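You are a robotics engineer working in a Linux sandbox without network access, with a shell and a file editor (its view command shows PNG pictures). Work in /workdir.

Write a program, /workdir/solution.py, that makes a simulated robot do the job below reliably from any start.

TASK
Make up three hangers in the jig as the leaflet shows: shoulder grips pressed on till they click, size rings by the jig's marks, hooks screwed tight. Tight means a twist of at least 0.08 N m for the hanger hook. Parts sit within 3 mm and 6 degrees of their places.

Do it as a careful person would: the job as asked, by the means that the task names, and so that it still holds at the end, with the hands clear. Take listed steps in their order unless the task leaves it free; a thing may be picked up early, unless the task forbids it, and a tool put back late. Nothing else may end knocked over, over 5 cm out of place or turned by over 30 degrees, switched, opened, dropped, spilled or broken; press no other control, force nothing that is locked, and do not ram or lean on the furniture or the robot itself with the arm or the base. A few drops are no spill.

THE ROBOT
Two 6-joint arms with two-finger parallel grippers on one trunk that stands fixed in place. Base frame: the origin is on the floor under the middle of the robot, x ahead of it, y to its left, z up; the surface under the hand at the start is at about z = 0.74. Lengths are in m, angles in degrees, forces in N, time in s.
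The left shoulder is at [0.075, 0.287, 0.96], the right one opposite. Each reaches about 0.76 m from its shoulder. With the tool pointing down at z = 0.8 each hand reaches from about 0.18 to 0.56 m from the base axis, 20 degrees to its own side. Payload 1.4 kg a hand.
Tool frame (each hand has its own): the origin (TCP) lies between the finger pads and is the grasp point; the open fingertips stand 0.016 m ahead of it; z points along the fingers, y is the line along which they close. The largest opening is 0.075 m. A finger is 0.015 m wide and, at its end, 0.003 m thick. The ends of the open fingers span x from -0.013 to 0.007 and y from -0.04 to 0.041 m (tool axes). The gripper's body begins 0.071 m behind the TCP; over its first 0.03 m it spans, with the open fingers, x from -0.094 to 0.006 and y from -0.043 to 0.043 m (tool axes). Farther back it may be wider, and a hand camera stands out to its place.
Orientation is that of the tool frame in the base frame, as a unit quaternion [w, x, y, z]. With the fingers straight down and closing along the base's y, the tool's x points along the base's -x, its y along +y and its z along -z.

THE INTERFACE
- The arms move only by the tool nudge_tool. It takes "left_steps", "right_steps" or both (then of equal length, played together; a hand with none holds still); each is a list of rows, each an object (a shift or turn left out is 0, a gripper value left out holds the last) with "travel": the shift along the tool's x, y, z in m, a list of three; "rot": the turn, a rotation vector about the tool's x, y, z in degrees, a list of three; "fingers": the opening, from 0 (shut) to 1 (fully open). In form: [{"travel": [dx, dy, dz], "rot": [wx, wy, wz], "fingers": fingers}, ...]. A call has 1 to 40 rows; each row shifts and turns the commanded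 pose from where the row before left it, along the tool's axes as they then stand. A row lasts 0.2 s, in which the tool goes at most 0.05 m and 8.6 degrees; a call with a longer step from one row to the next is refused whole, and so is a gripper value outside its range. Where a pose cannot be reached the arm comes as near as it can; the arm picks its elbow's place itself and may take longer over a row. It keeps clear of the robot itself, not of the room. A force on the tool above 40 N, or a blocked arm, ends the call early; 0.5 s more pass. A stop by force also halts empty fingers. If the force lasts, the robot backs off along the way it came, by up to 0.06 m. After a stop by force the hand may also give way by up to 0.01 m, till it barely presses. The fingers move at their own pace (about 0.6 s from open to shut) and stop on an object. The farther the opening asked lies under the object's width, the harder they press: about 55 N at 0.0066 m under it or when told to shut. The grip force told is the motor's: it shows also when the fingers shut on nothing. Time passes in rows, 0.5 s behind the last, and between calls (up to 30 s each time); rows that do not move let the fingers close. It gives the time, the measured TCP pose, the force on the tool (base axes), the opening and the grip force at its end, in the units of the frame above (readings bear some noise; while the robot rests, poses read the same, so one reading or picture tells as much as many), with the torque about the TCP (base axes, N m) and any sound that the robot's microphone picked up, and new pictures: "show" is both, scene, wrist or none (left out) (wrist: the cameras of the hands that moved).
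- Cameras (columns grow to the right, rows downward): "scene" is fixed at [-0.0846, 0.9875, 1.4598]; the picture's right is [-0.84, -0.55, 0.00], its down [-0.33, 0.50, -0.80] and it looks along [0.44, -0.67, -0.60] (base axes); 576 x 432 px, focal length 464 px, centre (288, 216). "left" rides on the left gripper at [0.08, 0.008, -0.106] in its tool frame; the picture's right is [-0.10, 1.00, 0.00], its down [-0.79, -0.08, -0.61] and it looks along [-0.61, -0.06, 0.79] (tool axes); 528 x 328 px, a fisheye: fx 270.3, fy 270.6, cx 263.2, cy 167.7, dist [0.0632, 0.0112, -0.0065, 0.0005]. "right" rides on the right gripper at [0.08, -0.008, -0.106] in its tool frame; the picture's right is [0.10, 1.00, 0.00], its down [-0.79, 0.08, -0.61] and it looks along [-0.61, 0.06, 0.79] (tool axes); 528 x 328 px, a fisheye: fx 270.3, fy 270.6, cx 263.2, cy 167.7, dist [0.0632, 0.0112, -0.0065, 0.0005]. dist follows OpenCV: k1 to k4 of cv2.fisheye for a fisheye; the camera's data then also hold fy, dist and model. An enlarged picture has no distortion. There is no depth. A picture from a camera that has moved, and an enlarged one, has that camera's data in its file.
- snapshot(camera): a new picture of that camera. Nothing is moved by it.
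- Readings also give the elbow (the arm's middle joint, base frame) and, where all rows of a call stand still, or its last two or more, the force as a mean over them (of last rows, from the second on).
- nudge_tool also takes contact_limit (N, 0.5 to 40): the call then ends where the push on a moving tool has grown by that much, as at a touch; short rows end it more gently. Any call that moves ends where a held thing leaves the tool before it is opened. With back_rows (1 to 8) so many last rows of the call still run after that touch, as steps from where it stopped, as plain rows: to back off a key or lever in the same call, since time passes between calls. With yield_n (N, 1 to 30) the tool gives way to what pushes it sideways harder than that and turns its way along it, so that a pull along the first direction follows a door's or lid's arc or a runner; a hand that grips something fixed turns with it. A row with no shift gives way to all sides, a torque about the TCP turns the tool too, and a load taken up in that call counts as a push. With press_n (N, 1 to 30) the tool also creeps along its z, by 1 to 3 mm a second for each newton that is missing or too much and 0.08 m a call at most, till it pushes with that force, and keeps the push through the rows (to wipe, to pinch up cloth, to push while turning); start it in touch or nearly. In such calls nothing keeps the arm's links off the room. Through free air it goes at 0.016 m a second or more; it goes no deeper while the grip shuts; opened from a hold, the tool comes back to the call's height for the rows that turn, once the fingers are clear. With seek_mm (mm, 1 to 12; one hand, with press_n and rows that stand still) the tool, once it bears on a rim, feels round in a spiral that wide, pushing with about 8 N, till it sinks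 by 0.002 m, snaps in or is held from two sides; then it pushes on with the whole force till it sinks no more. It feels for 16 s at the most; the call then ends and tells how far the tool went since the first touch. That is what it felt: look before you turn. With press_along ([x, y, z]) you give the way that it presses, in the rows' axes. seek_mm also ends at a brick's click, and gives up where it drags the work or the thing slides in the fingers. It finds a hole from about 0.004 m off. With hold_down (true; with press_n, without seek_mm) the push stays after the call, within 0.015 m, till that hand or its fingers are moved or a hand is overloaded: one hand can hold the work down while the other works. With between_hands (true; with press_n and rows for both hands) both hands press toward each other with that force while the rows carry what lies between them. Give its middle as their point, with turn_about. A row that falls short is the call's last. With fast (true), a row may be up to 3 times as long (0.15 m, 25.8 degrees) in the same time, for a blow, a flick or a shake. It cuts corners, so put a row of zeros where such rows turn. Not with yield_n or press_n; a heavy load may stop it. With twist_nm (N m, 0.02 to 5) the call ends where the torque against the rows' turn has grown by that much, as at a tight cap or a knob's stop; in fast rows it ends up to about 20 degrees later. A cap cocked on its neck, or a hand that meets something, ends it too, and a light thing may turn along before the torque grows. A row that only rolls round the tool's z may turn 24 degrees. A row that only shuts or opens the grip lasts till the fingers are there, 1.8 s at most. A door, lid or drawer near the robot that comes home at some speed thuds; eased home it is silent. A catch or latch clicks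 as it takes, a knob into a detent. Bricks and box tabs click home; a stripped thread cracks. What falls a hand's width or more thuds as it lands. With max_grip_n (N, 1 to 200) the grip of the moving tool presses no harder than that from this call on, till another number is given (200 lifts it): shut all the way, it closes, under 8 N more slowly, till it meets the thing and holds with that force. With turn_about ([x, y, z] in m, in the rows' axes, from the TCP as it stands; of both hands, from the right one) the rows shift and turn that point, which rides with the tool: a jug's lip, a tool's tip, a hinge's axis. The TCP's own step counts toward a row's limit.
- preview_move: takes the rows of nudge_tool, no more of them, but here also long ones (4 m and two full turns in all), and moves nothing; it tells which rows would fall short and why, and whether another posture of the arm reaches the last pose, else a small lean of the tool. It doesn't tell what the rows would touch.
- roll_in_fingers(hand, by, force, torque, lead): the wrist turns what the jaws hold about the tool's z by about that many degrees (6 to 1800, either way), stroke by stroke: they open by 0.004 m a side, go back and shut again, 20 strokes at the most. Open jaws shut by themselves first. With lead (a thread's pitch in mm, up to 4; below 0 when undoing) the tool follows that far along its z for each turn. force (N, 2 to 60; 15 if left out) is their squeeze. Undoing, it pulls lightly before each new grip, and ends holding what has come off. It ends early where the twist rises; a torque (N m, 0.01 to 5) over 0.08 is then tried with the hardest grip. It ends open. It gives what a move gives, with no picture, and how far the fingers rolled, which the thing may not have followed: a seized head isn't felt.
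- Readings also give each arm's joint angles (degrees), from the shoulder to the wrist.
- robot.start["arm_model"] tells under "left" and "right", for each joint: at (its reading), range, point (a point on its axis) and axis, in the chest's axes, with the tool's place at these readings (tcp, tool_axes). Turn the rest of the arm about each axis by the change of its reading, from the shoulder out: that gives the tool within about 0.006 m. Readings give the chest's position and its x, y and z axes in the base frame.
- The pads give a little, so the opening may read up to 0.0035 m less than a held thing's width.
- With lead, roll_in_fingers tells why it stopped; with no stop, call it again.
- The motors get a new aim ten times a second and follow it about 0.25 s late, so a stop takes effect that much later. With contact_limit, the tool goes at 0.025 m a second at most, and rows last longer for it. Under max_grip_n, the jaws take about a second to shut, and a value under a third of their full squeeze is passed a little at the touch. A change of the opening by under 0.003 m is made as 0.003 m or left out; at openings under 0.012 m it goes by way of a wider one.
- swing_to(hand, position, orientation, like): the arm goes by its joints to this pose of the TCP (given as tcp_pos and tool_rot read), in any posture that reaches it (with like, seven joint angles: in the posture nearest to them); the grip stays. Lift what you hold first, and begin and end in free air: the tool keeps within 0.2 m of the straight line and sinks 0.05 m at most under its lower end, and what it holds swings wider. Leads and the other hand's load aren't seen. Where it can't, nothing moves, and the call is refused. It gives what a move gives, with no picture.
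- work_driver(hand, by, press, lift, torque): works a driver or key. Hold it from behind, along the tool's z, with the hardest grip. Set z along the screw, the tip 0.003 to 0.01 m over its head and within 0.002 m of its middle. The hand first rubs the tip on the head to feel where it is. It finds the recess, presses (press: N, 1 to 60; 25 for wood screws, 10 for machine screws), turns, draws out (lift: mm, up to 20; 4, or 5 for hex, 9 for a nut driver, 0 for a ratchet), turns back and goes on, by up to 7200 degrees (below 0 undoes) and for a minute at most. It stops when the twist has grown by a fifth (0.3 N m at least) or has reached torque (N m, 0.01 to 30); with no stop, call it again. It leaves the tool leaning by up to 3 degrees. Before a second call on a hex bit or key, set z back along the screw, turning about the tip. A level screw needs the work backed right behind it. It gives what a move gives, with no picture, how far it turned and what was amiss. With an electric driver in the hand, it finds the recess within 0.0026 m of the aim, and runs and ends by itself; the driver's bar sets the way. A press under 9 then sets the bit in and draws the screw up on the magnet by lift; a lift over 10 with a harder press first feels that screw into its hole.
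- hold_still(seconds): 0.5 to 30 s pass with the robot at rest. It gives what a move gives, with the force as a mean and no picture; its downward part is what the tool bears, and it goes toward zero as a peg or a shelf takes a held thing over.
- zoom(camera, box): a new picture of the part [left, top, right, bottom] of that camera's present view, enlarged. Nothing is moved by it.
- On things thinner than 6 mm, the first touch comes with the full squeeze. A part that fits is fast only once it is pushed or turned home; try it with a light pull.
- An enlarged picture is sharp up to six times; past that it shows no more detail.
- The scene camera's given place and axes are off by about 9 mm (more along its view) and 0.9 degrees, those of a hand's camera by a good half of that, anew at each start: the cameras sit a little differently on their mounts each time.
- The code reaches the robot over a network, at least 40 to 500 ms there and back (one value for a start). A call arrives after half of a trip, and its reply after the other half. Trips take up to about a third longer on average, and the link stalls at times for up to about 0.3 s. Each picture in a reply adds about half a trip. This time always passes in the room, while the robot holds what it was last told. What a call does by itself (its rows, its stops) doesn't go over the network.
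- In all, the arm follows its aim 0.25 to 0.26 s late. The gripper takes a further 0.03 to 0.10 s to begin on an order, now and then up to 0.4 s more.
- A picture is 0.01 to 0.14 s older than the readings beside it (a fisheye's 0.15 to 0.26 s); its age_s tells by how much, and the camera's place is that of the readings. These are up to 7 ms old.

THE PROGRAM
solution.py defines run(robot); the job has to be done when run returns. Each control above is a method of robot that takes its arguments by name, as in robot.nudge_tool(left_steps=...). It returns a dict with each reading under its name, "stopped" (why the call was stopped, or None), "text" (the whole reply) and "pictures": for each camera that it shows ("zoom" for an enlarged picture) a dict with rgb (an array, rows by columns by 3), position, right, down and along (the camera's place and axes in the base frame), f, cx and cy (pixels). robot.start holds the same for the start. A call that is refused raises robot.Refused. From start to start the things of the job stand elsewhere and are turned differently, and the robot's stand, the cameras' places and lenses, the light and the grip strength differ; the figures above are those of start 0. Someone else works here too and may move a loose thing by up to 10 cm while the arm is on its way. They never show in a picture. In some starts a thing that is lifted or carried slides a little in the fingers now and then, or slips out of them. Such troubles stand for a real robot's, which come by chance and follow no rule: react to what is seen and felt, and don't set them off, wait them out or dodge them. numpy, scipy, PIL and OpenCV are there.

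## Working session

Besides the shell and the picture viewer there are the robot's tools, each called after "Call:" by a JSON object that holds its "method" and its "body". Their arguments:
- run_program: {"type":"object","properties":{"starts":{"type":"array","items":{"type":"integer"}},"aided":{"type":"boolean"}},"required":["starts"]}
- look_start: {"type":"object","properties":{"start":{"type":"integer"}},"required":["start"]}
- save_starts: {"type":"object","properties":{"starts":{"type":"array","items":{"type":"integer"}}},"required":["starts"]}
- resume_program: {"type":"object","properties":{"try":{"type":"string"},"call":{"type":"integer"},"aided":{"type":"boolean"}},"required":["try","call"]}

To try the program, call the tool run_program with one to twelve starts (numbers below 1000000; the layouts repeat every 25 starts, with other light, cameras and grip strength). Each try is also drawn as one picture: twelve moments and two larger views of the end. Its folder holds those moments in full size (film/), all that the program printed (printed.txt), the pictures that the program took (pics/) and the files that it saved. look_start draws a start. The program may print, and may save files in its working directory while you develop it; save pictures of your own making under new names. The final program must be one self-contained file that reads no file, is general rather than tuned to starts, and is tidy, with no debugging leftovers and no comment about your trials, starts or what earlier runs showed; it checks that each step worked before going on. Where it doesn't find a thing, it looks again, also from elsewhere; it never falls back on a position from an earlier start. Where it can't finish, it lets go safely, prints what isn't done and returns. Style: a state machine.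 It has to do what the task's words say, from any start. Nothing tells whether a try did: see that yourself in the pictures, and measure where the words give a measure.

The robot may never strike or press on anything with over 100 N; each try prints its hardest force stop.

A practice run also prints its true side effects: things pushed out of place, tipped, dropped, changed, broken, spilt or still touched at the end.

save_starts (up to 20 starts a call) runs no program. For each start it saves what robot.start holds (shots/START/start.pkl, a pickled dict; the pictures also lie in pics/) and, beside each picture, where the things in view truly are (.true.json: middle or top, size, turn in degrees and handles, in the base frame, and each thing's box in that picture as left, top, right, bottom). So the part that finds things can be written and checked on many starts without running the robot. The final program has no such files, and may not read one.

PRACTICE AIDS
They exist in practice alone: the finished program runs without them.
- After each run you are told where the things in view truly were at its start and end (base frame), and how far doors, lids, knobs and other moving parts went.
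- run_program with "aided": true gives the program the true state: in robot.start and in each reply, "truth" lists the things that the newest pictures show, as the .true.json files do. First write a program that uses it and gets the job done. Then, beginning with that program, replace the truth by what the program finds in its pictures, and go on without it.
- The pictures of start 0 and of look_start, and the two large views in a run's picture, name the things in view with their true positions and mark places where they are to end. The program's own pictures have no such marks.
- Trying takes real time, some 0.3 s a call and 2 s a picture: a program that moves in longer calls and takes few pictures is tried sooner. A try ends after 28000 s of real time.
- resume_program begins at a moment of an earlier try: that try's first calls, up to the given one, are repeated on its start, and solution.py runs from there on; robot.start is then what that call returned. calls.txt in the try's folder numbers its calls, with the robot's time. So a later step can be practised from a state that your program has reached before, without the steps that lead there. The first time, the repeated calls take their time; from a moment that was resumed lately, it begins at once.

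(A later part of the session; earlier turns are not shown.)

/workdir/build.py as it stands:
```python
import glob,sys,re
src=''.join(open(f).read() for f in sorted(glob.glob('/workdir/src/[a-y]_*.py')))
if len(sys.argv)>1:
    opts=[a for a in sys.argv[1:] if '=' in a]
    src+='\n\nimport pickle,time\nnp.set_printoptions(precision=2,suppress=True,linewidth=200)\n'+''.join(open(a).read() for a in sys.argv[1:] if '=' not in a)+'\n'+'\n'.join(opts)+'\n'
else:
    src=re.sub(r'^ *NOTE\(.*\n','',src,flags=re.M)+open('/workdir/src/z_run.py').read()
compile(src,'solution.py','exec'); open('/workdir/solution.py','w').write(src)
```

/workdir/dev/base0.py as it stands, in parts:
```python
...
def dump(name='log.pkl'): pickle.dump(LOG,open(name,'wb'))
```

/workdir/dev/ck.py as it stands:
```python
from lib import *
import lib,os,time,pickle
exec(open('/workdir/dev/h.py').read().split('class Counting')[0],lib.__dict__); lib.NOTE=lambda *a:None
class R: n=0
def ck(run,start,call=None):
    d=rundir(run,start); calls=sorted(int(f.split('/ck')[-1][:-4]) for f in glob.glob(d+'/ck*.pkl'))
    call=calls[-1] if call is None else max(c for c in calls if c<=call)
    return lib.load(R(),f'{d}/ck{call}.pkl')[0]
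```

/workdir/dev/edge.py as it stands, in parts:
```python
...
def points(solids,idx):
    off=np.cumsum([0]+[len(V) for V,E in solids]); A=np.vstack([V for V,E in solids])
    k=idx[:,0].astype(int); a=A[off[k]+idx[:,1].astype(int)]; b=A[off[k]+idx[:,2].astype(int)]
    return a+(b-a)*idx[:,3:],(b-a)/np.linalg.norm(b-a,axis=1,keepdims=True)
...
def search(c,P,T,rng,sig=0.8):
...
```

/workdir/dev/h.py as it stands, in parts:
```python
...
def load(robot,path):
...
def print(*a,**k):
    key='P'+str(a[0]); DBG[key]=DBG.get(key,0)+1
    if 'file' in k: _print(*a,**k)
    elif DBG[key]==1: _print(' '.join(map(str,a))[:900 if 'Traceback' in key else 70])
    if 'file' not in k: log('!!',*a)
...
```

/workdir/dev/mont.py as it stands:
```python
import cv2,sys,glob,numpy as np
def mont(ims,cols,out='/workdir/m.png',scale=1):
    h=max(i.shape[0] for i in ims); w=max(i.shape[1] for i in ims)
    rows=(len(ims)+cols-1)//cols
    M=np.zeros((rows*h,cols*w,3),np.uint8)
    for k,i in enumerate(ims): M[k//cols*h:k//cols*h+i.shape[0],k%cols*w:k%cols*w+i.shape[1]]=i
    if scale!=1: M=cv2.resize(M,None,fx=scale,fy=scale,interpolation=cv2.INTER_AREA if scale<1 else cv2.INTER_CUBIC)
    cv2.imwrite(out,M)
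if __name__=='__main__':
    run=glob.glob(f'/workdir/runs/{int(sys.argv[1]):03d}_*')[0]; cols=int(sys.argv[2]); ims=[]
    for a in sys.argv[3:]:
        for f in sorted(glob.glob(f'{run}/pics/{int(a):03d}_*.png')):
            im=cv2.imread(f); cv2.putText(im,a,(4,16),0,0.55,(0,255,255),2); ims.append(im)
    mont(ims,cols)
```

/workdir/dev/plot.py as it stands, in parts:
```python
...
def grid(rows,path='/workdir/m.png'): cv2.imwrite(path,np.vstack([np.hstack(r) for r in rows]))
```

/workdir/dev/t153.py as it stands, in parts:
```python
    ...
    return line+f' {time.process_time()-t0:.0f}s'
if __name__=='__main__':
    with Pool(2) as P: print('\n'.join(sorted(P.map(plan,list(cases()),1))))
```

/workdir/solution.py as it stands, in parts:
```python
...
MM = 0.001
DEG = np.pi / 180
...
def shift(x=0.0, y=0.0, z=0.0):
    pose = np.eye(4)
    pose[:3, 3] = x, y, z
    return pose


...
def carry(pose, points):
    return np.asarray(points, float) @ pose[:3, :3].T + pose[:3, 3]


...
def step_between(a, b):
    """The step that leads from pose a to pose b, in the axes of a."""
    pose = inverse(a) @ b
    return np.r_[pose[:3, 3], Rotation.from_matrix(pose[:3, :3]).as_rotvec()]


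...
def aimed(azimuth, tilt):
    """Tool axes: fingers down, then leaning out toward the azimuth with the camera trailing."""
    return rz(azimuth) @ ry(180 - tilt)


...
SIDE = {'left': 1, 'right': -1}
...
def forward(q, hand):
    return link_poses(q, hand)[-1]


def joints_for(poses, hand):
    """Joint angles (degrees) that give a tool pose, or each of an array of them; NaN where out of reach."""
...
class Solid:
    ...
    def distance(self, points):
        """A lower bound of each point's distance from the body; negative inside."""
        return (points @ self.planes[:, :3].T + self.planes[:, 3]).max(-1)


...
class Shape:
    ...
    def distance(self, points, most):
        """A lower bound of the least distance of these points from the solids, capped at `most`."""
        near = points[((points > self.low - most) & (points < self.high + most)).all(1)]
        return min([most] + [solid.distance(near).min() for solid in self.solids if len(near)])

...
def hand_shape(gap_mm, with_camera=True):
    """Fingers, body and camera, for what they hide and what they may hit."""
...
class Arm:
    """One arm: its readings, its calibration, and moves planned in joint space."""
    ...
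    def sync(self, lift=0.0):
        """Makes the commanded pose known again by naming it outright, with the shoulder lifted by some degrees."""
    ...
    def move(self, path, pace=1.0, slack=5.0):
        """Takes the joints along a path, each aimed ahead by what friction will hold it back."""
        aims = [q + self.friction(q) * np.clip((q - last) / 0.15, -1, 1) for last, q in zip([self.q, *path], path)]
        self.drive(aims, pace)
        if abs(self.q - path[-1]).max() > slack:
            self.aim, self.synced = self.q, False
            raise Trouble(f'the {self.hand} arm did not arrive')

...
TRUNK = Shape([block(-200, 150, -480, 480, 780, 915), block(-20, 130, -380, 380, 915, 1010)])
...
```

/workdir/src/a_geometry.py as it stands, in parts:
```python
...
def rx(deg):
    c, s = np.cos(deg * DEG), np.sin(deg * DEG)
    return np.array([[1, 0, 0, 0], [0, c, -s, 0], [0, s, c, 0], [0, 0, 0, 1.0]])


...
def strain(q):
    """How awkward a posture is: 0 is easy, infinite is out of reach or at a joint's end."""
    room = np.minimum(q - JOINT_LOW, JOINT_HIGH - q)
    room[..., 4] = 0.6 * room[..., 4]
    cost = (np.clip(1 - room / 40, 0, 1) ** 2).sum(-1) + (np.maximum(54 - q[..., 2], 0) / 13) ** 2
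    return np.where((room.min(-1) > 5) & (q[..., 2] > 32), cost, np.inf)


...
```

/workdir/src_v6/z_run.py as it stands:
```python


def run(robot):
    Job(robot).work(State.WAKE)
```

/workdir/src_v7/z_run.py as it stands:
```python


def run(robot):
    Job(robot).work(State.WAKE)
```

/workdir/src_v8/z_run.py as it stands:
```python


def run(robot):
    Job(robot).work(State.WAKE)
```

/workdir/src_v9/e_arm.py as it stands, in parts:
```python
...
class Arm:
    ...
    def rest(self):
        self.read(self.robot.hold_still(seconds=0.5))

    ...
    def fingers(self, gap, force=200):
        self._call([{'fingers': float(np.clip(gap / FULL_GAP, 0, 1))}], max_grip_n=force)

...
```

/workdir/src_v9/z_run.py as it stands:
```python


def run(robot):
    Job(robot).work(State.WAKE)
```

Call:
{"method": "look_start", "body": {"start": 23}}

```text
clock: 0.0
left_tcp_pos: [0.3071, 0.1315, 0.9866]
left_tool_rot: [0.002, 0.004, 1.0, 0.001]
left_force: [-0.7, 0.0, -0.4]
left_ft_torque: [0.02, -0.02, 0.01]
left_finger_gap: 0.0751
left_grasp_force: 0.1
left_joint angles: [30.2, 14.1, 0.0, 87.2, 78.6, 90.2, 29.7]
left_elbow: [0.133, 0.258, 1.216]
right_tcp_pos: [0.3058, -0.1295, 0.9862]
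right_tool_rot: [-0.003, -0.005, 1.0, 0.004]
right_force: [-0.6, -0.2, 0.6]
right_ft_torque: [0.02, -0.03, 0.02]
right_finger_gap: 0.0751
right_grasp_force: 0.0
right_joint angles: [30.3, 14.2, 0.0, 87.2, 78.7, 89.5, 29.7]
right_elbow: [0.1329, -0.257, 1.216]
chest position: [0.0001, 0.0001, 0.9599]
chest axes: [[1.0, -0.0004, 0.0], [0.0004, 1.0, 0.0], [0.0, 0.0, 1.0]]
pictures: runs/052_start23/pics/000_scene.png, runs/052_start23/pics/000_right.png, runs/052_start23/pics/000_left.png
```

View /workdir/runs/052_start23/pics/000_scene.png

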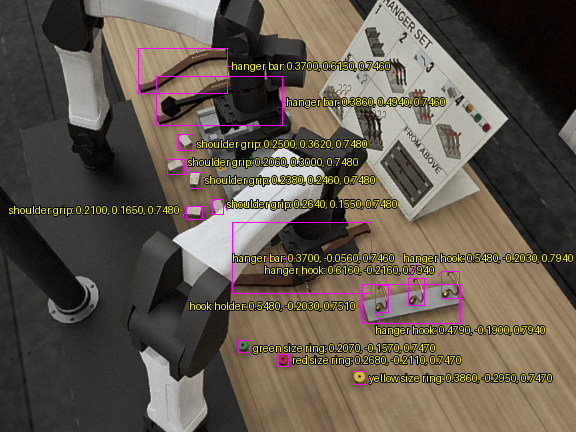

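```bash
cd /workdir && cat dev/t43.py; cat dev/t91.py; grep -h "joints allow\|short\|robot itself\|clear" runs/0[2-4]*/log.txt | grep TEXT | sed 's/TEXT [0-9]*//' | cut -c1-260 | sed 's/[0-9.]\+/#/g' | sort | uniq -c | sort -rn | head -20; python3 - <<'E'
import json,glob
import numpy as np
for f in sorted(glob.glob('/workdir/runs/050_start23/pics/*.json'))[-14:]:
    j=json.load(open(f)); print(f[-18:],np.round(j['position'],3),np.round(j['along'],2))
E
sed -n 880,971p runs/050_start23/calls.txt | awk '{printf "%s:%s:%s ", $1,$2,$4}'
```

```text
from ck import *
for run,s,call in ((25,0,416),(25,7,803)):
    job=ck(run,s,call); cell=job.cell; job.choose(); t=job.transfer; arm=t.arm
    for h in (14,5,0):
        q=arm.model.joints(backed(t.thing.pose@t.grasp.pose,h*MM)); tool=forward(q,arm.hand)
        print(s,h,q.round(),tool[:3,3].round(3),round(separation(hand_shape(36),tool,TRUNK,np.eye(4),.1)/MM), 'cam',carry(tool,[.1,0,-.11]).round(3))
q=np.array([40,21,133,18,91,17.]); tool=forward(q,'left'); print(tool[:3,3].round(3),separation(hand_shape(36),tool,TRUNK,np.eye(4),.1)/MM,carry(tool,[.1,0,-.11]).round(3))
from lib import *
for q in [(40,21,133,18,91,17),(31,11,138,20,105,49),(31,13,140,17,105,50),(68,59,59,41,101,27)]:
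    L=link_poses(np.array(q,float),'left'); P=carry(L[-1],hand_shape(50).points)
    d=[TRUNK.distance(P[k:k+1],0.2) for k in range(len(P))]; k=np.argmin(d)
    print(q,'tcp',L[-1][:3,3].round(3)*1000,'nearest',round(d[k]*1000),P[k]*1000,hand_shape(50).points[k]*1000,'min x',P[P[:,0].argmin()]*1000)
      7    right hand out of reach, approached as far as the arm can: row # (row #: the arm would meet the robot's body; short by # m and # degrees) | q # # # # # -#
      7    left hand out of reach, approached as far as the arm can: row # (row #: the arm would meet the robot's body; short by # m and # degrees) | q # # # # # #
      1    right joints allow a turn about the tool's z of: [#, -#] | q -# -# # # # -#
      1    left joints allow a turn about the tool's z of: [#, -#] | q # # # # # #
pics/940_zoom.json [0.219 0.334 0.937] [-0.07 -0.27 -0.96]
pics/955_zoom.json [0.142 0.216 1.062] [ 0.51 -0.2  -0.84]
pics/956_left.json [0.142 0.216 1.062] [ 0.51 -0.2  -0.84]
pics/957_zoom.json [0.142 0.216 1.062] [ 0.51 -0.2  -0.84]
pics/963_zoom.json [ 0.162 -0.279  1.058] [ 0.41  0.35 -0.84]
ics/964_right.json [ 0.162 -0.279  1.058] [ 0.41  0.35 -0.84]
pics/965_zoom.json [ 0.162 -0.279  1.058] [ 0.41  0.35 -0.84]
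pics/975_zoom.json [0.193 0.31  1.029] [ 0.37  0.07 -0.92]
pics/976_left.json [0.193 0.31  1.029] [ 0.37  0.07 -0.92]
pics/977_zoom.json [0.193 0.31  1.029] [ 0.37  0.07 -0.92]
pics/981_zoom.json [0.219 0.334 0.937] [-0.06 -0.27 -0.96]
pics/996_zoom.json [0.212 0.29  1.029] [ 0.05 -0.03 -1.  ]
pics/997_left.json [0.212 0.29  1.029] [ 0.05 -0.03 -1.  ]
pics/998_zoom.json [0.212 0.29  1.029] [ 0.05 -0.03 -1.  ]
880:1682.6:nudge_tool 881:1684.1:hold_still 882:1687.1:hold_still 883:1688.5:nudge_tool 884:1690.9:nudge_tool 885:1692.0:nudge_tool 886:1693.5:hold_still 887:1698.3:nudge_tool 888:1699.5:swing_to 889:1700.0:zoom 890:1701.2:snapshot 891:1702.0:zoom 892:1725.1:nudge_tool 893:1726.3:swing_to 894:1729.9:nudge_tool 895:1731.2:swing_to 896:1731.6:zoom 897:1732.6:snapshot 898:1733.6:zoom 899:1755.0:hold_still 900:1756.5:hold_still 901:1757.9:nudge_tool 902:1759.9:nudge_tool 903:1761.1:nudge_tool 904:1764.7:nudge_tool 905:1766.0:swing_to 906:1769.2:nudge_tool 907:1770.5:swing_to 908:1771.0:zoom 909:1772.0:snapshot 910:1772.8:zoom 911:1775.8:nudge_tool 912:1782.3:nudge_tool 913:1783.5:swing_to 914:1784.0:zoom 915:1785.8:nudge_tool 916:1787.3:hold_still 917:1788.5:swing_to 918:1789.8:nudge_tool 919:1792.0:nudge_tool 920:1793.2:nudge_tool 921:1794.8:hold_still 922:1797.7:hold_still 923:1799.0:nudge_tool 924:1801.2:nudge_tool 925:1802.4:nudge_tool 926:1803.9:hold_still 927:1809.7:nudge_tool 928:1810.9:swing_to 929:1811.5:zoom 930:1812.5:snapshot 931:1813.3:zoom 932:1817.1:hold_still 933:1818.8:nudge_tool 934:1821.8:nudge_tool 935:1823.0:nudge_tool 936:1824.5:hold_still 937:1826.9:nudge_tool 938:1828.1:swing_to 939:1828.6:zoom 940:1829.7:snapshot 941:1830.5:zoom 942:1833.7:nudge_tool 943:1840.6:nudge_tool 944:1841.9:swing_to 945:1842.3:zoom 946:1844.1:nudge_tool 947:1845.6:hold_still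 948:1846.8:swing_to 949:1848.3:nudge_tool 950:1850.5:nudge_tool 951:1851.6:nudge_tool 952:1853.1:hold_still 953:1856.0:hold_still 954:1857.4:nudge_tool 955:1859.6:nudge_tool 956:1860.8:nudge_tool 957:1862.4:hold_still 958:1868.9:nudge_tool 959:1870.1:swing_to 960:1876.2:nudge_tool 961:1877.5:swing_to 962:1877.9:zoom 963:1879.0:snapshot 964:1879.8:zoom 965:1883.2:hold_still 966:1884.7:hold_still 967:1886.1:nudge_tool 968:1888.2:nudge_tool 969:1889.4:nudge_tool 970:1895.2:nudge_tool 971:1896.4:swing_to 
```

```bash
cd /workdir && python3 - <<'E'
import cv2,numpy as np
fs=['997_left','976_left','956_left','964_right']
ims=[cv2.imread(f'runs/050_start23/pics/{f}.png') for f in fs]
cv2.imwrite('m.png',np.vstack([np.hstack(ims[:2]),np.hstack(ims[2:])]))
E
grep -h "robot's body" runs/0[0-4]*/log.txt runs/0[0-4]*/printed.txt 2>/dev/null | cut -c1-330 | head -30; grep -l "preview_move" dev/*.py runs/*/solution.py | head
```

```text
  TEXT 551 left hand out of reach, approached as far as the arm can: row 1 (row 1: the arm would meet the robot's body; short by 0.008 m and 1.0 degrees) | q 40 21 133 18 91 17
  TEXT 361 left hand out of reach, approached as far as the arm can: row 2 (row 2: the arm would meet the robot's body; short by 0.004 m and 0.0 degrees) | q 40 22 132 19 91 16
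  TEXT 655 left hand out of reach, approached as far as the arm can: row 4 (row 4: the arm would meet the robot's body; short by 0.006 m and 0.0 degrees) | q 31 11 138 20 105 49
  TEXT 660 left hand out of reach, approached as far as the arm can: row 2 (row 2: the arm would meet the robot's body; short by 0.005 m and 1.0 degrees) | q 31 13 140 17 105 50
  TEXT 1057 left hand out of reach, approached as far as the arm can: row 1 (row 1: the arm would meet the robot's body; short by 0.004 m and 0.0 degrees) | q 68 59 59 41 101 27
  TEXT 1799 right hand out of reach, approached as far as the arm can: row 1 (row 1: the arm would meet the robot's body; short by 0.012 m and 2.0 degrees) | q 67 56 73 26 66 -39
  TEXT 1800 right hand out of reach, approached as far as the arm can: row 1 (row 1: the arm would meet the robot's body; short by 0.018 m and 3.0 degrees) | q 68 56 73 26 66 -39
  TEXT 1801 right hand out of reach, approached as far as the arm can: row 1 (row 1: the arm would meet the robot's body; short by 0.02 m and 3.0 degrees) | q 68 56 73 26 66 -39
  TEXT 1802 right hand out of reach, approached as far as the arm can: row 1 (row 1: the arm would meet the robot's body; short by 0.021 m and 3.0 degrees) | q 68 56 73 26 66 -39
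  TEXT 1803 right hand out of reach, approached as far as the arm can: row 1 (row 1: the arm would meet the robot's body; short by 0.023 m and 4.0 degrees) | q 68 56 73 26 66 -39
  TEXT 1804 right hand out of reach, approached as far as the arm can: row 1 (row 1: the arm would meet the robot's body; short by 0.02 m and 3.0 degrees) | q 68 56 73 26 66 -39
  TEXT 1805 right hand out of reach, approached as far as the arm can: row 4 (row 4: the arm would meet the robot's body; short by 0.005 m and 1.0 degrees) | q 68 56 73 26 66 -39
  TEXT 682 left hand out of reach, approached as far as the arm can: row 3 (row 3: the arm would meet the robot's body; short by 0.005 m and 0.0 degrees) | q 34 14 136 18 104 40
  TEXT 687 left hand out of reach, approached as far as the arm can: row 4 (row 4: the arm would meet the robot's body; short by 0.007 m and 1.0 degrees) | q 34 15 136 18 104 40
runs/006_start0/solution.py
```

View /workdir/m.png

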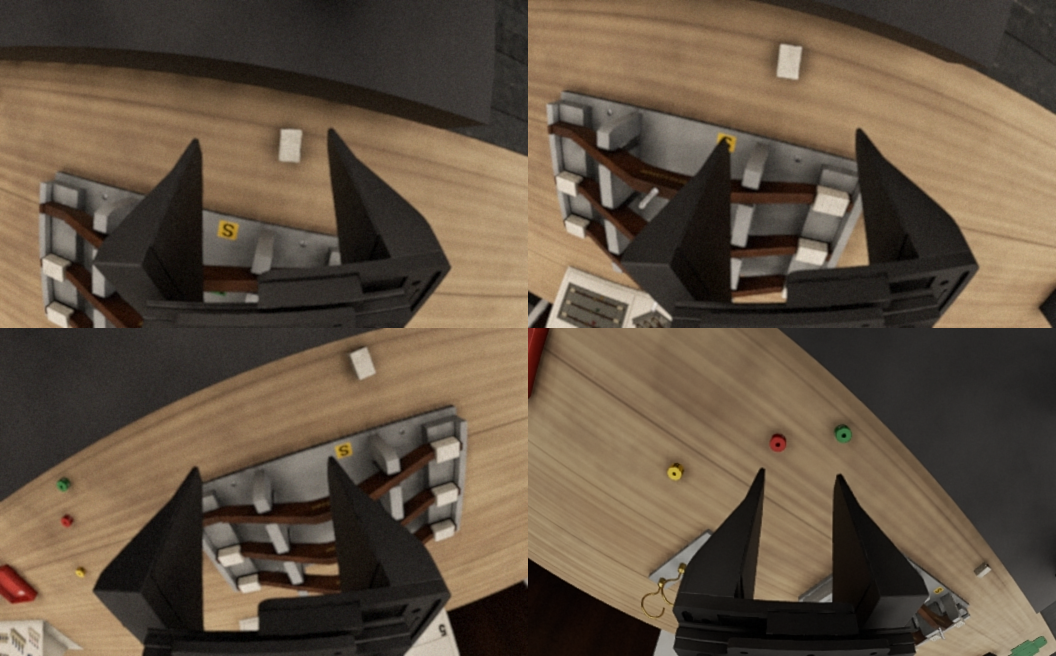

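```bash
cd /workdir && cp solution.py dev/final_v9.py && cat > dev/xmap.py <<'E'
def run(robot):
    out=[]; t0=time.time()
    for hand in ('left',):
        arm=Arm(robot,hand); arm.sync(); s=SIDE[hand]
        start=shift(0.33,0.25*s,0.9)@aimed(0,0)
        arm.move([joints_for(start,hand)]); arm.sync(); cur=forward(arm.aim,hand)
        def row(a,b):
            st=step_between(a,b); return {'travel':st[:3].tolist(),'rot':(st[3:]/DEG).tolist()}
        for az,tilt,y,z in CASES:
            poses=[shift(0.30,y*s,z)@aimed(az*s,tilt)]+[shift(x,y*s,z)@aimed(az*s,tilt) for x in 0.29-0.004*np.arange(39)]
            rows=[row(a,b) for a,b in zip([cur]+poses,poses)]
            try: r=robot.preview_move(**{hand+'_steps':rows}); text=r['text']
            except robot.Refused as e: text='REFUSED '+str(e)
            out.append((hand,az,tilt,y,z,text))
            if len(out)<=SHOW: print(az,tilt,y,z,text[:700])
    pickle.dump(out,open('map.pkl','wb')); print(len(out),time.time()-t0)
def NOTE(*a): pass
SHOW=5
CASES=[(0,0,0.3,0.748),(90,0,0.3,0.748),(-90,0,0.3,0.748),(0,-20,0.3,0.748),(90,20,0.3,0.78)]
E
python3 build.py dev/xmap.py
```

```text
(no output)
```

Call:
{"method": "run_program", "body": {"starts": [23], "aided": true}}

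```text
start 23: the program ran to its end; ended at 7 s after 8 calls; force stops 0; side effects: none; picture: runs/053_start23/film.png
truly, at the start (base frame, m): hanger bar middle [0.386, 0.494, 0.746], turned -179.0 degrees; red size ring middle [0.268, -0.211, 0.747], turned 153.0 degrees; hanger bar middle [0.37, 0.615, 0.746], turned -179.0 degrees; green size ring middle [0.207, -0.157, 0.747], turned 101.0 degrees; hanger bar middle [0.37, -0.056, 0.746], turned 1.0 degrees; yellow size ring middle [0.386, -0.295, 0.747], turned 69.0 degrees; hanger hook middle [0.616, -0.216, 0.794], turned -101.0 degrees; shoulder grip middle [0.206, 0.3, 0.748], turned -173.0 degrees; shoulder grip middle [0.25, 0.362, 0.748], turned -74.0 degrees; hanger hook middle [0.548, -0.203, 0.794], turned -101.0 degrees; shoulder grip middle [0.238, 0.246, 0.748], turned 62.0 degrees; shoulder grip middle [0.21, 0.165, 0.748], turned 153.0 degrees; hanger hook middle [0.479, -0.19, 0.794], turned -101.0 degrees; shoulder grip middle [0.264, 0.155, 0.748], turned 88.0 degrees; shoulder grip middle [0.226, 0.103, 0.748], turned 84.0 degrees; hook holder middle [0.548, -0.203, 0.751], turned -101.0 degrees
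truly, at the end (base frame, m): hanger bar middle [0.386, 0.494, 0.746], turned -179.0 degrees; red size ring middle [0.268, -0.211, 0.747], turned 153.0 degrees; hanger bar middle [0.37, 0.615, 0.746], turned -179.0 degrees; green size ring middle [0.207, -0.157, 0.747], turned 101.0 degrees; hanger bar middle [0.37, -0.056, 0.746], turned 1.0 degrees; yellow size ring middle [0.386, -0.295, 0.747], turned 69.0 degrees; hanger hook middle [0.616, -0.216, 0.794], turned -101.0 degrees; shoulder grip middle [0.206, 0.3, 0.748], turned -173.0 degrees; shoulder grip middle [0.25, 0.362, 0.748], turned -74.0 degrees; hanger hook middle [0.548, -0.203, 0.794], turned -101.0 degrees; shoulder grip middle [0.238, 0.246, 0.748], turned 62.0 degrees; shoulder grip middle [0.21, 0.165, 0.748], turned 153.0 degrees; hanger hook middle [0.479, -0.19, 0.794], turned -101.0 degrees; shoulder grip middle [0.264, 0.155, 0.748], turned 88.0 degrees; shoulder grip middle [0.226, 0.103, 0.748], turned 84.0 degrees; hook holder middle [0.548, -0.203, 0.751], turned -101.0 degrees
0 0 0.3 0.748 left hand would fall short: row 12, 13, 14, 15, 16, 17, 18, 19, 20, 21, 22, 23, 24, 25, 26, 27, 28, 29, 30, 31, 32, 33, 34, 35, 36, 37, 38, 39, 40 (row 12: the arm would meet the robot's body; short by 0.006 m and 0.0 degrees; no clear posture reaches the last pose from here)
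90 0 0.3 0.748 left hand would fall short: row 19, 20, 21, 22, 23, 24, 25, 26, 27, 28, 29, 30, 31, 32, 33, 34, 35, 36, 37, 38, 39, 40 (row 19: the arm would meet the robot's body; short by 0.005 m and 0.0 degrees; no clear posture reaches the last pose from here)
-90 0 0.3 0.748 left hand would fall short: row 19, 20, 21, 22, 23, 24, 25, 26, 27, 28, 29, 30, 31, 32, 33, 34, 35, 36, 37, 38, 39, 40 (row 19: the arm would meet the robot's body; short by 0.005 m and 0.0 degrees; no clear posture reaches the last pose from here)
0 -20 0.3 0.748 left hand would fall short: row 37, 38, 39, 40 (row 37: the arm would meet the robot's body; short by 0.007 m and 0.0 degrees; no clear posture reaches the last pose from here; it does with the tool turned by [-20.0, 21.0, 7.0] degrees about the base axes)
90 20 0.3 0.78 left hand would fall short: row 19, 20, 21, 22, 23, 24, 25, 26, 27, 28, 29, 30, 31, 32, 33, 34, 35, 36, 37, 38, 39, 40 (row 19: the arm would meet the robot's body; short by 0.005 m and 0.0 degrees; no clear posture reaches the last pose from here)
5 2.1786739826202393
```

```bash
cd /workdir && cat > dev/xmap.py <<'E'
import os
def run(robot):
    out=[]; t0=time.time(); part=int(abs(robot.start['left_tcp_pos'][0])*1e4)
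    rng=np.random.default_rng(part)
    for hand in ('left',):
        arm=Arm(robot,hand); arm.sync(); s=SIDE[hand]
        start=shift(0.33,0.25*s,0.9)@aimed(0,0)
        arm.move([joints_for(start,hand)]); arm.sync(); cur=forward(arm.aim,hand)
        def row(a,b):
            st=step_between(a,b); return {'travel':st[:3].tolist(),'rot':(st[3:]/DEG).tolist()}
        for gap in (0.036,0.048,0.075):
          arm.fingers(gap); arm.rest()
          for k in range(60):
            for _ in range(1000):
                az,tilt,lean,y,z=rng.uniform(-130,130),rng.uniform(-30,45),rng.choice([0,0,rng.uniform(-25,25)]),rng.uniform(0.0,0.55),rng.choice([0.748,0.748,0.785,rng.uniform(0.75,0.95)])
                poses=[shift(x,y*s,z)@aimed(az*s,tilt)@rx(lean) for x in np.r_[0.33,0.322-0.0045*np.arange(39)]]
                if np.isfinite(strain(joints_for(np.array(poses[:28]),hand))).all(): break
            rows=[row(a,b) for a,b in zip([cur]+poses,poses)]
            try: r=robot.preview_move(**{hand+'_steps':rows}); text=r['text']
            except robot.Refused as e: text='REFUSED '+str(e)
            out.append((hand,gap,(az,tilt,lean,y,z),np.array(poses),text))
    pickle.dump(out,open('map.pkl','wb')); print(len(out),time.time()-t0)
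def NOTE(*a): pass
E
python3 build.py dev/xmap.py
```

```text
(no output)
```

Call:
{"method": "run_program", "body": {"starts": [23,0,1,7], "aided": true}}

```text
start 23: the program ran to its end; ended at 102 s after 189 calls; force stops 0; side effects: none; picture: runs/054_start23/film.png
truly, at the start (base frame, m): hanger bar middle [0.386, 0.494, 0.746], turned -179.0 degrees; red size ring middle [0.268, -0.211, 0.747], turned 153.0 degrees; hanger bar middle [0.37, 0.615, 0.746], turned -179.0 degrees; green size ring middle [0.207, -0.157, 0.747], turned 101.0 degrees; hanger bar middle [0.37, -0.056, 0.746], turned 1.0 degrees; yellow size ring middle [0.386, -0.295, 0.747], turned 69.0 degrees; hanger hook middle [0.616, -0.216, 0.794], turned -101.0 degrees; shoulder grip middle [0.206, 0.3, 0.748], turned -173.0 degrees; shoulder grip middle [0.25, 0.362, 0.748], turned -74.0 degrees; hanger hook middle [0.548, -0.203, 0.794], turned -101.0 degrees; shoulder grip middle [0.238, 0.246, 0.748], turned 62.0 degrees; shoulder grip middle [0.21, 0.165, 0.748], turned 153.0 degrees; hanger hook middle [0.479, -0.19, 0.794], turned -101.0 degrees; shoulder grip middle [0.264, 0.155, 0.748], turned 88.0 degrees; shoulder grip middle [0.226, 0.103, 0.748], turned 84.0 degrees; hook holder middle [0.548, -0.203, 0.751], turned -101.0 degrees
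truly, at the end (base frame, m): hanger bar middle [0.386, 0.494, 0.746], turned -179.0 degrees; red size ring middle [0.268, -0.211, 0.747], turned 153.0 degrees; hanger bar middle [0.37, 0.615, 0.746], turned -179.0 degrees; green size ring middle [0.207, -0.157, 0.747], turned 101.0 degrees; hanger bar middle [0.37, -0.056, 0.746], turned 1.0 degrees; yellow size ring middle [0.386, -0.295, 0.747], turned 69.0 degrees; hanger hook middle [0.616, -0.216, 0.794], turned -101.0 degrees; shoulder grip middle [0.206, 0.3, 0.748], turned -173.0 degrees; shoulder grip middle [0.25, 0.362, 0.748], turned -74.0 degrees; hanger hook middle [0.548, -0.203, 0.794], turned -101.0 degrees; shoulder grip middle [0.238, 0.246, 0.748], turned 62.0 degrees; shoulder grip middle [0.21, 0.165, 0.748], turned 153.0 degrees; hanger hook middle [0.479, -0.19, 0.794], turned -101.0 degrees; shoulder grip middle [0.264, 0.155, 0.748], turned 88.0 degrees; shoulder grip middle [0.226, 0.103, 0.748], turned 84.0 degrees; hook holder middle [0.548, -0.203, 0.751], turned -101.0 degrees
180 46.71058917045593

start 0: the program ran to its end; ended at 60 s after 189 calls; force stops 0; side effects: none; picture: runs/054_start0/film.png
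truly, at the start (base frame, m): hanger bar middle [0.416, 0.489, 0.746], turned -177.0 degrees; red size ring middle [0.272, -0.26, 0.747], turned -74.0 degrees; hanger bar middle [0.413, 0.645, 0.746], turned 174.0 degrees; green size ring middle [0.3, -0.168, 0.747], turned 92.0 degrees; hanger bar middle [0.411, -0.052, 0.746], turned 3.0 degrees; yellow size ring middle [0.319, -0.21, 0.747], turned -114.0 degrees; hanger hook middle [0.57, -0.222, 0.794], turned -92.0 degrees; shoulder grip middle [0.246, 0.37, 0.748], turned -170.0 degrees; shoulder grip middle [0.263, 0.311, 0.748], turned 101.0 degrees; hanger hook middle [0.5, -0.22, 0.794], turned -92.0 degrees; shoulder grip middle [0.285, 0.253, 0.748], turned -109.0 degrees; shoulder grip middle [0.246, 0.145, 0.748], turned -146.0 degrees; hanger hook middle [0.43, -0.218, 0.794], turned -92.0 degrees; shoulder grip middle [0.312, 0.183, 0.748], turned 148.0 degrees; shoulder grip middle [0.256, 0.071, 0.748], turned -119.0 degrees; hook holder middle [0.5, -0.22, 0.751], turned -92.0 degrees
truly, at the end (base frame, m): hanger bar middle [0.416, 0.489, 0.746], turned -177.0 degrees; red size ring middle [0.272, -0.26, 0.747], turned -74.0 degrees; hanger bar middle [0.413, 0.645, 0.746], turned 174.0 degrees; green size ring middle [0.3, -0.168, 0.747], turned 92.0 degrees; hanger bar middle [0.411, -0.052, 0.746], turned 3.0 degrees; yellow size ring middle [0.319, -0.21, 0.747], turned -114.0 degrees; hanger hook middle [0.57, -0.222, 0.794], turned -92.0 degrees; shoulder grip middle [0.246, 0.37, 0.748], turned -170.0 degrees; shoulder grip middle [0.263, 0.311, 0.748], turned 101.0 degrees; hanger hook middle [0.5, -0.22, 0.794], turned -92.0 degrees; shoulder grip middle [0.285, 0.253, 0.748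], turned -109.0 degrees; shoulder grip middle [0.246, 0.145, 0.748], turned -146.0 degrees; hanger hook middle [0.43, -0.218, 0.794], turned -92.0 degrees; shoulder grip middle [0.312, 0.183, 0.748], turned 148.0 degrees; shoulder grip middle [0.256, 0.071, 0.748], turned -119.0 degrees; hook holder middle [0.5, -0.22, 0.751], turned -92.0 degrees
180 37.74619650840759

start 1: the program ran to its end; ended at 57 s after 189 calls; force stops 0; side effects: none; picture: runs/054_start1/film.png
truly, at the start (base frame, m): hanger bar middle [0.6, 0.349, 0.746], turned -178.0 degrees; red size ring middle [0.446, -0.389, 0.747], turned 17.0 degrees; hanger bar middle [0.578, 0.48, 0.746], turned 179.0 degrees; green size ring middle [0.392, -0.306, 0.747], turned 146.0 degrees; hanger bar middle [0.573, -0.203, 0.746], turned -1.0 degrees; yellow size ring middle [0.512, -0.426, 0.747], turned -67.0 degrees; hanger hook middle [0.648, -0.313, 0.794], turned -91.0 degrees; shoulder grip middle [0.385, 0.252, 0.748], turned -84.0 degrees; shoulder grip middle [0.436, 0.238, 0.748], turned 166.0 degrees; hanger hook middle [0.578, -0.312, 0.794], turned -91.0 degrees; shoulder grip middle [0.443, 0.091, 0.748], turned -126.0 degrees; shoulder grip middle [0.376, 0.093, 0.748], turned -49.0 degrees; hanger hook middle [0.508, -0.312, 0.794], turned -91.0 degrees; shoulder grip middle [0.406, 0.028, 0.748], turned 171.0 degrees; shoulder grip middle [0.397, -0.022, 0.748], turned 70.0 degrees; hook holder middle [0.578, -0.312, 0.751], turned -91.0 degrees
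truly, at the end (base frame, m): hanger bar middle [0.6, 0.349, 0.746], turned -178.0 degrees; red size ring middle [0.446, -0.389, 0.747], turned 17.0 degrees; hanger bar middle [0.578, 0.48, 0.746], turned 179.0 degrees; green size ring middle [0.392, -0.306, 0.747], turned 146.0 degrees; hanger bar middle [0.573, -0.203, 0.746], turned -1.0 degrees; yellow size ring middle [0.512, -0.426, 0.747], turned -67.0 degrees; hanger hook middle [0.648, -0.313, 0.794], turned -91.0 degrees; shoulder grip middle [0.385, 0.252, 0.748], turned -84.0 degrees; shoulder grip middle [0.436, 0.238, 0.748], turned 166.0 degrees; hanger hook middle [0.578, -0.312, 0.794], turned -91.0 degrees; shoulder grip middle [0.443, 0.091, 0.748], turned -126.0 degrees; shoulder grip middle [0.376, 0.093, 0.748], turned -49.0 degrees; hanger hook middle [0.508, -0.312, 0.794], turned -91.0 degrees; shoulder grip middle [0.406, 0.028, 0.748], turned 171.0 degrees; shoulder grip middle [0.397, -0.022, 0.748], turned 70.0 degrees; hook holder middle [0.578, -0.312, 0.751], turned -91.0 degrees
180 36.60286593437195

start 7: the program ran to its end; ended at 35 s after 189 calls; force stops 0; side effects: none; picture: runs/054_start7/film.png
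truly, at the start (base frame, m): hanger bar middle [0.425, 0.654, 0.746], turned 180.0 degrees; red size ring middle [0.313, -0.017, 0.747], turned -133.0 degrees; hanger bar middle [0.437, 0.78, 0.746], turned -179.0 degrees; green size ring middle [0.318, -0.103, 0.747], turned 131.0 degrees; hanger bar middle [0.416, 0.092, 0.746], turned 1.0 degrees; yellow size ring middle [0.388, -0.08, 0.747], turned -159.0 degrees; hanger hook middle [0.604, -0.016, 0.794], turned -90.0 degrees; shoulder grip middle [0.271, 0.477, 0.748], turned -1.0 degrees; shoulder grip middle [0.268, 0.542, 0.748], turned 107.0 degrees; hanger hook middle [0.534, -0.016, 0.794], turned -90.0 degrees; shoulder grip middle [0.295, 0.323, 0.748], turned -152.0 degrees; shoulder grip middle [0.229, 0.402, 0.748], turned 126.0 degrees; hanger hook middle [0.464, -0.015, 0.794], turned -90.0 degrees; shoulder grip middle [0.291, 0.39, 0.748], turned -139.0 degrees; shoulder grip middle [0.281, 0.249, 0.748], turned -81.0 degrees; scrap tray middle [0.42, -0.47, 0.755], turned -90.0 degrees
truly, at the end (base frame, m): hanger bar middle [0.425, 0.654, 0.746], turned 180.0 degrees; red size ring middle [0.313, -0.017, 0.747], turned -133.0 degrees; hanger bar middle [0.437, 0.78, 0.746], turned -179.0 degrees; green size ring middle [0.318, -0.103, 0.747], turned 131.0 degrees; hanger bar middle [0.416, 0.092, 0.746], turned 1.0 degrees; yellow size ring middle [0.388, -0.08, 0.747], turned -159.0 degrees; hanger hook middle [0.604, -0.016, 0.794], turned -90.0 degrees; shoulder grip middle [0.271, 0.477, 0.748], turned -1.0 degrees; shoulder grip middle [0.268, 0.542, 0.748], turned 107.0 degrees; hanger hook middle [0.534, -0.016, 0.794], turned -90.0 degrees; shoulder grip middle [0.295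, 0.323, 0.748], turned -152.0 degrees; shoulder grip middle [0.229, 0.402, 0.748], turned 126.0 degrees; hanger hook middle [0.464, -0.015, 0.794], turned -90.0 degrees; shoulder grip middle [0.291, 0.39, 0.748], turned -139.0 degrees; shoulder grip middle [0.281, 0.249, 0.748], turned -81.0 degrees; scrap tray middle [0.42, -0.47, 0.755], turned -90.0 degrees
180 32.20175385475159
```

```bash
cd /workdir && cp dev/final_v9.py solution.py && cd dev && cat > t_map.py <<'E'
from lib import *
import re,collections
D=[]
for f in glob.glob('/workdir/runs/054_start*/map.pkl'):
    for hand,gap,par,poses,text in pickle.load(open(f,'rb')):
        m=re.search(r'fall short: row ([\d, ]+) \(row (\d+): ([^;]*); short by ([\d.]+) m and ([\d.]+)',text)
        if m:
            rows=[int(a) for a in m[1].replace(',',' ').split()]
            D.append((gap,par,poses,rows,m[3],float(m[4]),float(m[5]),f.split('/')[3]))
        else: D.append((gap,par,poses,[],text[:60],0,0,f.split('/')[3]))
if __name__=='__main__':
    print(collections.Counter(d[4] for d in D))
    for gap,par,poses,rows,why,sh,deg,run in [d for d in D if 'body' in d[4] and d[3][0]>1][::9]:
        T=poses[rows[0]-1].copy(); T[0,3]+=sh
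        P=carry(T,hand_shape(round(gap/MM)).points); ds=np.array([TRUNK.distance(P[k:k+1],.2) for k in range(0,len(P))]); k=ds.argmin()
        print(run[9:],int(gap*1000),np.round(par,2),'x',round(T[0,3]*1000),'n',len(rows),sh,deg,'sep',round(ds[k]*1000),(P[k]*1000).round(),(hand_shape(round(gap/MM)).points[k]*1000).round())
E
python3 t_map.py
```

```text
Counter({"the arm would meet the robot's body": 598, 'every row is in reach': 109, 'the arm would meet the other arm': 8, 'joint 6 at its end (1 is at the shoulder)': 5})
23 36 [8.39 0.63 0.   0.15 0.75] x 258 n 24 0.004 0.0 sep -2 [148. 156. 866.] [ 108.   19. -120.]
23 36 [ 47.21  10.89 -18.86   0.54   0.75] x 227 n 17 0.004 0.0 sep 3 [153. 434. 844.] [ 106.   22. -117.]
23 36 [-97.76 -10.87   0.     0.25   0.75] x 220 n 15 0.006 0.0 sep 10 [160. 146. 821.] [-94. -46. -93.]
23 36 [-35.96 -26.74  14.89   0.32   0.75] x 166 n 3 0.006 0.0 sep -12 [138. 355. 902.] [ 106.  -22. -117.]
23 36 [-43.95  10.29   0.     0.23   0.78] x 206 n 12 0.005 0.0 sep -41 [109. 288. 870.] [  96.  -22. -104.]
23 36 [103.18 -14.26   0.     0.29   0.75] x 225 n 16 0.006 0.0 sep 4 [154. 385. 815.] [-94.  46. -93.]
23 48 [ 1.71 15.52  0.    0.25  0.76] x 296 n 32 0.005 0.0 sep 9 [159. 261. 845.] [ 108.   19. -120.]
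23 48 [-4.05 11.39  0.    0.3   0.75] x 289 n 30 0.007 0.0 sep 8 [158. 295. 844.] [ 108.  -19. -120.]
23 48 [45.96  0.25  0.    0.15  0.78] x 201 n 11 0.005 0.0 sep -30 [120. 101. 884.] [  93.   22. -100.]
23 48 [-13.92  34.99   0.     0.16   0.78] x 314 n 36 0.006 0.0 sep 8 [158. 183. 821.] [ 108.  -19. -120.]
23 48 [-46.97   8.95   0.     0.09   0.78] x 210 n 13 0.005 0.0 sep -35 [115. 154. 877.] [ 100.  -22. -109.]
23 75 [  0.05  -8.36 -20.45   0.5    0.78] x 168 n 4 0.003 0.0 sep -31 [ 90. 449. 884.] [  91.  -22. -100.]
23 75 [-0.57 17.85  0.    0.03  0.75] x 299 n 33 0.004 0.0 sep 9 [159.  10. 829.] [ 108.  -19. -120.]
23 75 [-17.06 -21.68   0.     0.45   0.75] x 170 n 4 0.006 0.0 sep -33 [117. 447. 875.] [  93.  -22. -100.]
23 75 [ 60.04 -15.9    0.     0.37   0.75] x 213 n 14 0.003 0.0 sep 8 [158. 322. 890.] [ 106.   22. -117.]
23 75 [-4.5   6.2   0.    0.28  0.78] x 215 n 14 0.005 0.0 sep -40 [110. 264. 874.] [  93.  -22. -100.]
7 36 [ -1.54 -12.75 -18.27   0.01   0.75] x 162 n 2 0.006 0.0 sep -61 [ 89. -40. 854.] [  93.  -22. -100.]
7 36 [ 17.51 -12.35   0.     0.22   0.75] x 173 n 5 0.004 0.0 sep -50 [100. 221. 865.] [  93.   22. -100.]
7 36 [-30.43   3.53   0.     0.33   0.78] x 196 n 10 0.004 0.0 sep -38 [102. 363. 877.] [ 91. -19. -98.]
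7 36 [ 56.35 -22.41   0.     0.28   0.75] x 190 n 8 0.007 0.0 sep -8 [142. 251. 897.] [ 106.   22. -117.]
7 36 [-44.49 -28.16 -15.73   0.39   0.78] x 191 n 9 0.004 0.0 sep -9 [132. 379. 906.] [ 89. -22. -99.]
7 36 [18.99 -1.01  0.    0.2   0.75] x 250 n 22 0.005 0.0 sep -6 [144. 187. 869.] [ 108.   19. -120.]
7 48 [-56.51 -22.04   1.12   0.29   0.78] x 194 n 9 0.007 0.0 sep 1 [151. 324. 913.] [  93.  -22. -100.]
7 48 [-78.37  25.7  -17.51   0.08   0.75] x 234 n 18 0.006 0.0 sep -4 [144. 100. 911.] [ -39.  -31. -180.]
7 48 [-86.64  -3.19   0.     0.32   0.75] x 213 n 13 0.008 0.0 sep 12 [162. 319. 819.] [  5. -51. -71.]
7 48 [31.13 19.34  0.    0.1   0.75] x 290 n 31 0.004 0.0 sep 9 [159.  44. 827.] [ 106.   22. -121.]
7 48 [-55.56  32.07   0.     0.07   0.75] x 250 n 22 0.004 0.0 sep -6 [144. 182. 795.] [ 106.  -22. -121.]
7 75 [-18.61  13.09 -21.63   0.35   0.78] x 237 n 19 0.005 0.0 sep -53 [ 97. 326. 859.] [ 106.  -22. -117.]
7 75 [ 46.09 -29.2    0.     0.19   0.75] x 192 n 9 0.005 0.0 sep 1 [151. 177. 902.] [ 106.   22. -117.]
7 75 [-25.17  35.3    0.     0.18   0.85] x 227 n 17 0.004 0.0 sep -33 [101. 214. 882.] [ 91. -19. -98.]
7 75 [-115.23   -0.63    0.      0.02    0.82] x 242 n 20 0.005 0.0 sep -6 [144. -39. 904.] [-94. -62. -86.]
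7 75 [-72.67 -29.92  18.96   0.25   0.78] x 202 n 11 0.006 0.0 sep 9 [159. 246. 785.] [  4. -40.  16.]
7 75 [-106.05   10.35    0.      0.27    0.9 ] x 190 n 8 0.007 0.0 sep -23 [107. 214. 982.] [-94. -62. -67.]
1 36 [-31.61  40.73   8.92   0.4    0.78] x 223 n 16 0.004 0.0 sep -22 [128. 458. 842.] [  47.  -16. -115.]
1 36 [-85.88  17.19   0.     0.34   0.78] x 209 n 13 0.004 0.0 sep 11 [161. 369. 864.] [  9. -46. -93.]
1 36 [-59.44  18.2   22.41   0.1    0.75] x 196 n 10 0.004 0.0 sep -3 [147. 226. 826.] [ 106.  -22. -117.]
1 36 [89.96 -1.35  0.    0.29  0.75] x 208 n 12 0.007 0.0 sep 11 [161. 282. 815.] [  9.  46. -67.]
1 36 [35.49 -9.73  0.    0.24  0.78] x 185 n 7 0.007 0.0 sep -19 [129. 193. 896.] [ 91.  -6. -98.]
1 36 [ 21.32 -28.07   0.     0.     0.75] x 162 n 2 0.006 0.0 sep -30 [120.   9. 885.] [  96.   22. -104.]
1 48 [-53.09  -3.71 -14.57   0.3    0.78] x 216 n 14 0.006 0.0 sep -26 [124. 339. 886.] [  96.  -22. -104.]
1 48 [ 86.37  -6.9  -10.03   0.18   0.78] x 203 n 11 0.007 0.0 sep 15 [165. 185. 848.] [  8.  48. -55.]
1 48 [-54.56 -24.25  13.24   0.07   0.75] x 183 n 7 0.005 0.0 sep 9 [159. 106. 879.] [  93.  -22. -100.]
1 48 [-89.36 -15.15   0.     0.42   0.75] x 213 n 14 0.003 0.0 sep 12 [162. 410. 818.] [  5. -51. -71.]
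1 48 [-102.18   11.84    0.      0.09    0.75] x 228 n 17 0.005 0.0 sep 14 [164.  21. 833.] [-94. -49. -67.]
1 75 [-124.13  -22.88    0.      0.13    0.75] x 258 n 24 0.004 0.0 sep -12 [138.  68. 797.] [-94. -62. -93.]
1 75 [-114.72   41.21    0.      0.09    0.78] x 224 n 16 0.005 0.0 sep 6 [156.  92. 897.] [-94. -62. -67.]
1 75 [-84.1   -3.49   0.     0.29   0.78] x 228 n 17 0.005 0.0 sep 14 [164. 289. 856.] [  5. -64. -71.]
1 75 [-63.12 -11.84   0.     0.44   0.75] x 217 n 15 0.003 0.0 sep 13 [163. 410. 816.] [  8. -64. -68.]
1 75 [ 45.67 -26.69   0.     0.01   0.78] x 196 n 10 0.004 0.0 sep 3 [153.  -6. 914.] [  93.   22. -100.]
1 75 [-98.22  35.09   0.     0.02   0.75] x 233 n 18 0.005 0.0 sep 15 [165. -13. 857.] [-94. -62. -67.]
0 36 [-107.25   -6.2     0.      0.37    0.78] x 234 n 18 0.006 0.0 sep 9 [159. 281. 867.] [-94. -46. -93.]
0 36 [95.45 14.38 -4.72  0.3   0.78] x 209 n 13 0.004 0.0 sep 12 [162. 364. 873.] [-91.  46. -64.]
0 36 [-40.67   8.8    0.     0.19   0.75] x 254 n 23 0.004 0.0 sep -4 [146. 254. 852.] [ 106.  -22. -121.]
0 36 [ 90.65 -12.64   0.     0.35   0.79] x 209 n 12 0.008 0.0 sep 11 [161. 459. 861.] [-94.  46. -93.]
0 36 [-14.86   0.71   0.     0.47   0.75] x 182 n 6 0.008 0.0 sep -12 [137. 468. 875.] [  40.  -16. -128.]
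0 36 [-88.94  -0.48 -10.54   0.23   0.78] x 218 n 15 0.004 0.0 sep 5 [155. 231. 871.] [  6. -46. -96.]
0 48 [-54.92  23.64 -13.47   0.4    0.78] x 229 n 17 0.006 0.0 sep -23 [127. 457. 856.] [  71.  -22. -117.]
0 48 [32.03 23.53 21.45  0.37  0.75] x 312 n 36 0.003 0.0 sep 9 [159. 356. 802.] [ 106.   22. -121.]
0 48 [-117.47  -17.02    0.      0.13    0.78] x 258 n 24 0.003 0.0 sep 10 [160.  52. 846.] [-94. -49. -93.]
0 48 [ 11.37 -15.37  12.67   0.42   0.78] x 163 n 3 0.003 0.0 sep -24 [ 93. 444. 891.] [ 91.  19. -98.]
0 48 [-18.32  43.03  23.95   0.35   0.75] x 245 n 20 0.008 0.0 sep -21 [128. 435. 801.] [  64.  -16. -137.]
0 75 [37.5  33.41  9.52  0.06  0.78] x 306 n 34 0.007 0.0 sep 10 [160.  -1. 824.] [ 106.   22. -121.]
0 75 [ 17.01 -27.14   0.     0.24   0.87] x 188 n 8 0.005 0.0 sep 12 [ 142.  251. 1021.] [ 106.   22. -117.]
0 75 [-57.4    2.06   0.     0.03   0.75] x 221 n 15 0.007 0.0 sep -7 [143. 115. 861.] [ 106.  -22. -117.]
0 75 [ 52.36 -10.14   0.     0.05   0.75] x 210 n 13 0.005 0.0 sep -9 [141.  -6. 882.] [ 106.   22. -117.]
0 75 [122.41  -7.27   0.     0.42   0.75] x 244 n 21 0.003 0.0 sep -10 [140. 470. 832.] [-85.  62. -96.]
0 75 [-57.1   22.25   0.     0.03   0.78] x 238 n 19 0.006 0.0 sep -9 [141. 135. 857.] [ 106.  -22. -121.]
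```

```bash
cd /workdir/dev && cat > t_map2.py <<'E'
from t_map import *
import matplotlib; matplotlib.use('Agg'); import matplotlib.pyplot as plt
pts=[]
for gap,par,poses,rows,why,sh,deg,run in D:
    if rows and rows[0]<=1: continue
    if rows and 'body' not in why: continue
    T=poses[rows[0]-1].copy() if rows else poses[-1].copy(); T[0,3]+=sh
    P=carry(T,hand_shape(round(gap/MM)).points); pts.append(P[P[:,0]<0.2])
P=np.vstack(pts)*1000
fig,ax=plt.subplots(1,3,figsize=(16,8))
for a,(lo,hi) in zip(ax,((-100,200),(220,380),(400,700))):
    m=(P[:,1]>lo)&(P[:,1]<hi); a.plot(P[m,0],P[m,2],',',alpha=.4); a.set_xlim(0,200); a.set_ylim(730,1050); a.grid(); a.set_title(f'y {lo}..{hi}'); a.set_aspect(1)
plt.tight_layout(); plt.savefig('/workdir/m.png',dpi=80)
E
python3 t_map2.py 2>&1 | tail -3
```

```text
    import matplotlib; matplotlib.use('Agg'); import matplotlib.pyplot as plt
    ^^^^^^^^^^^^^^^^^
ModuleNotFoundError: No module named 'matplotlib'
```

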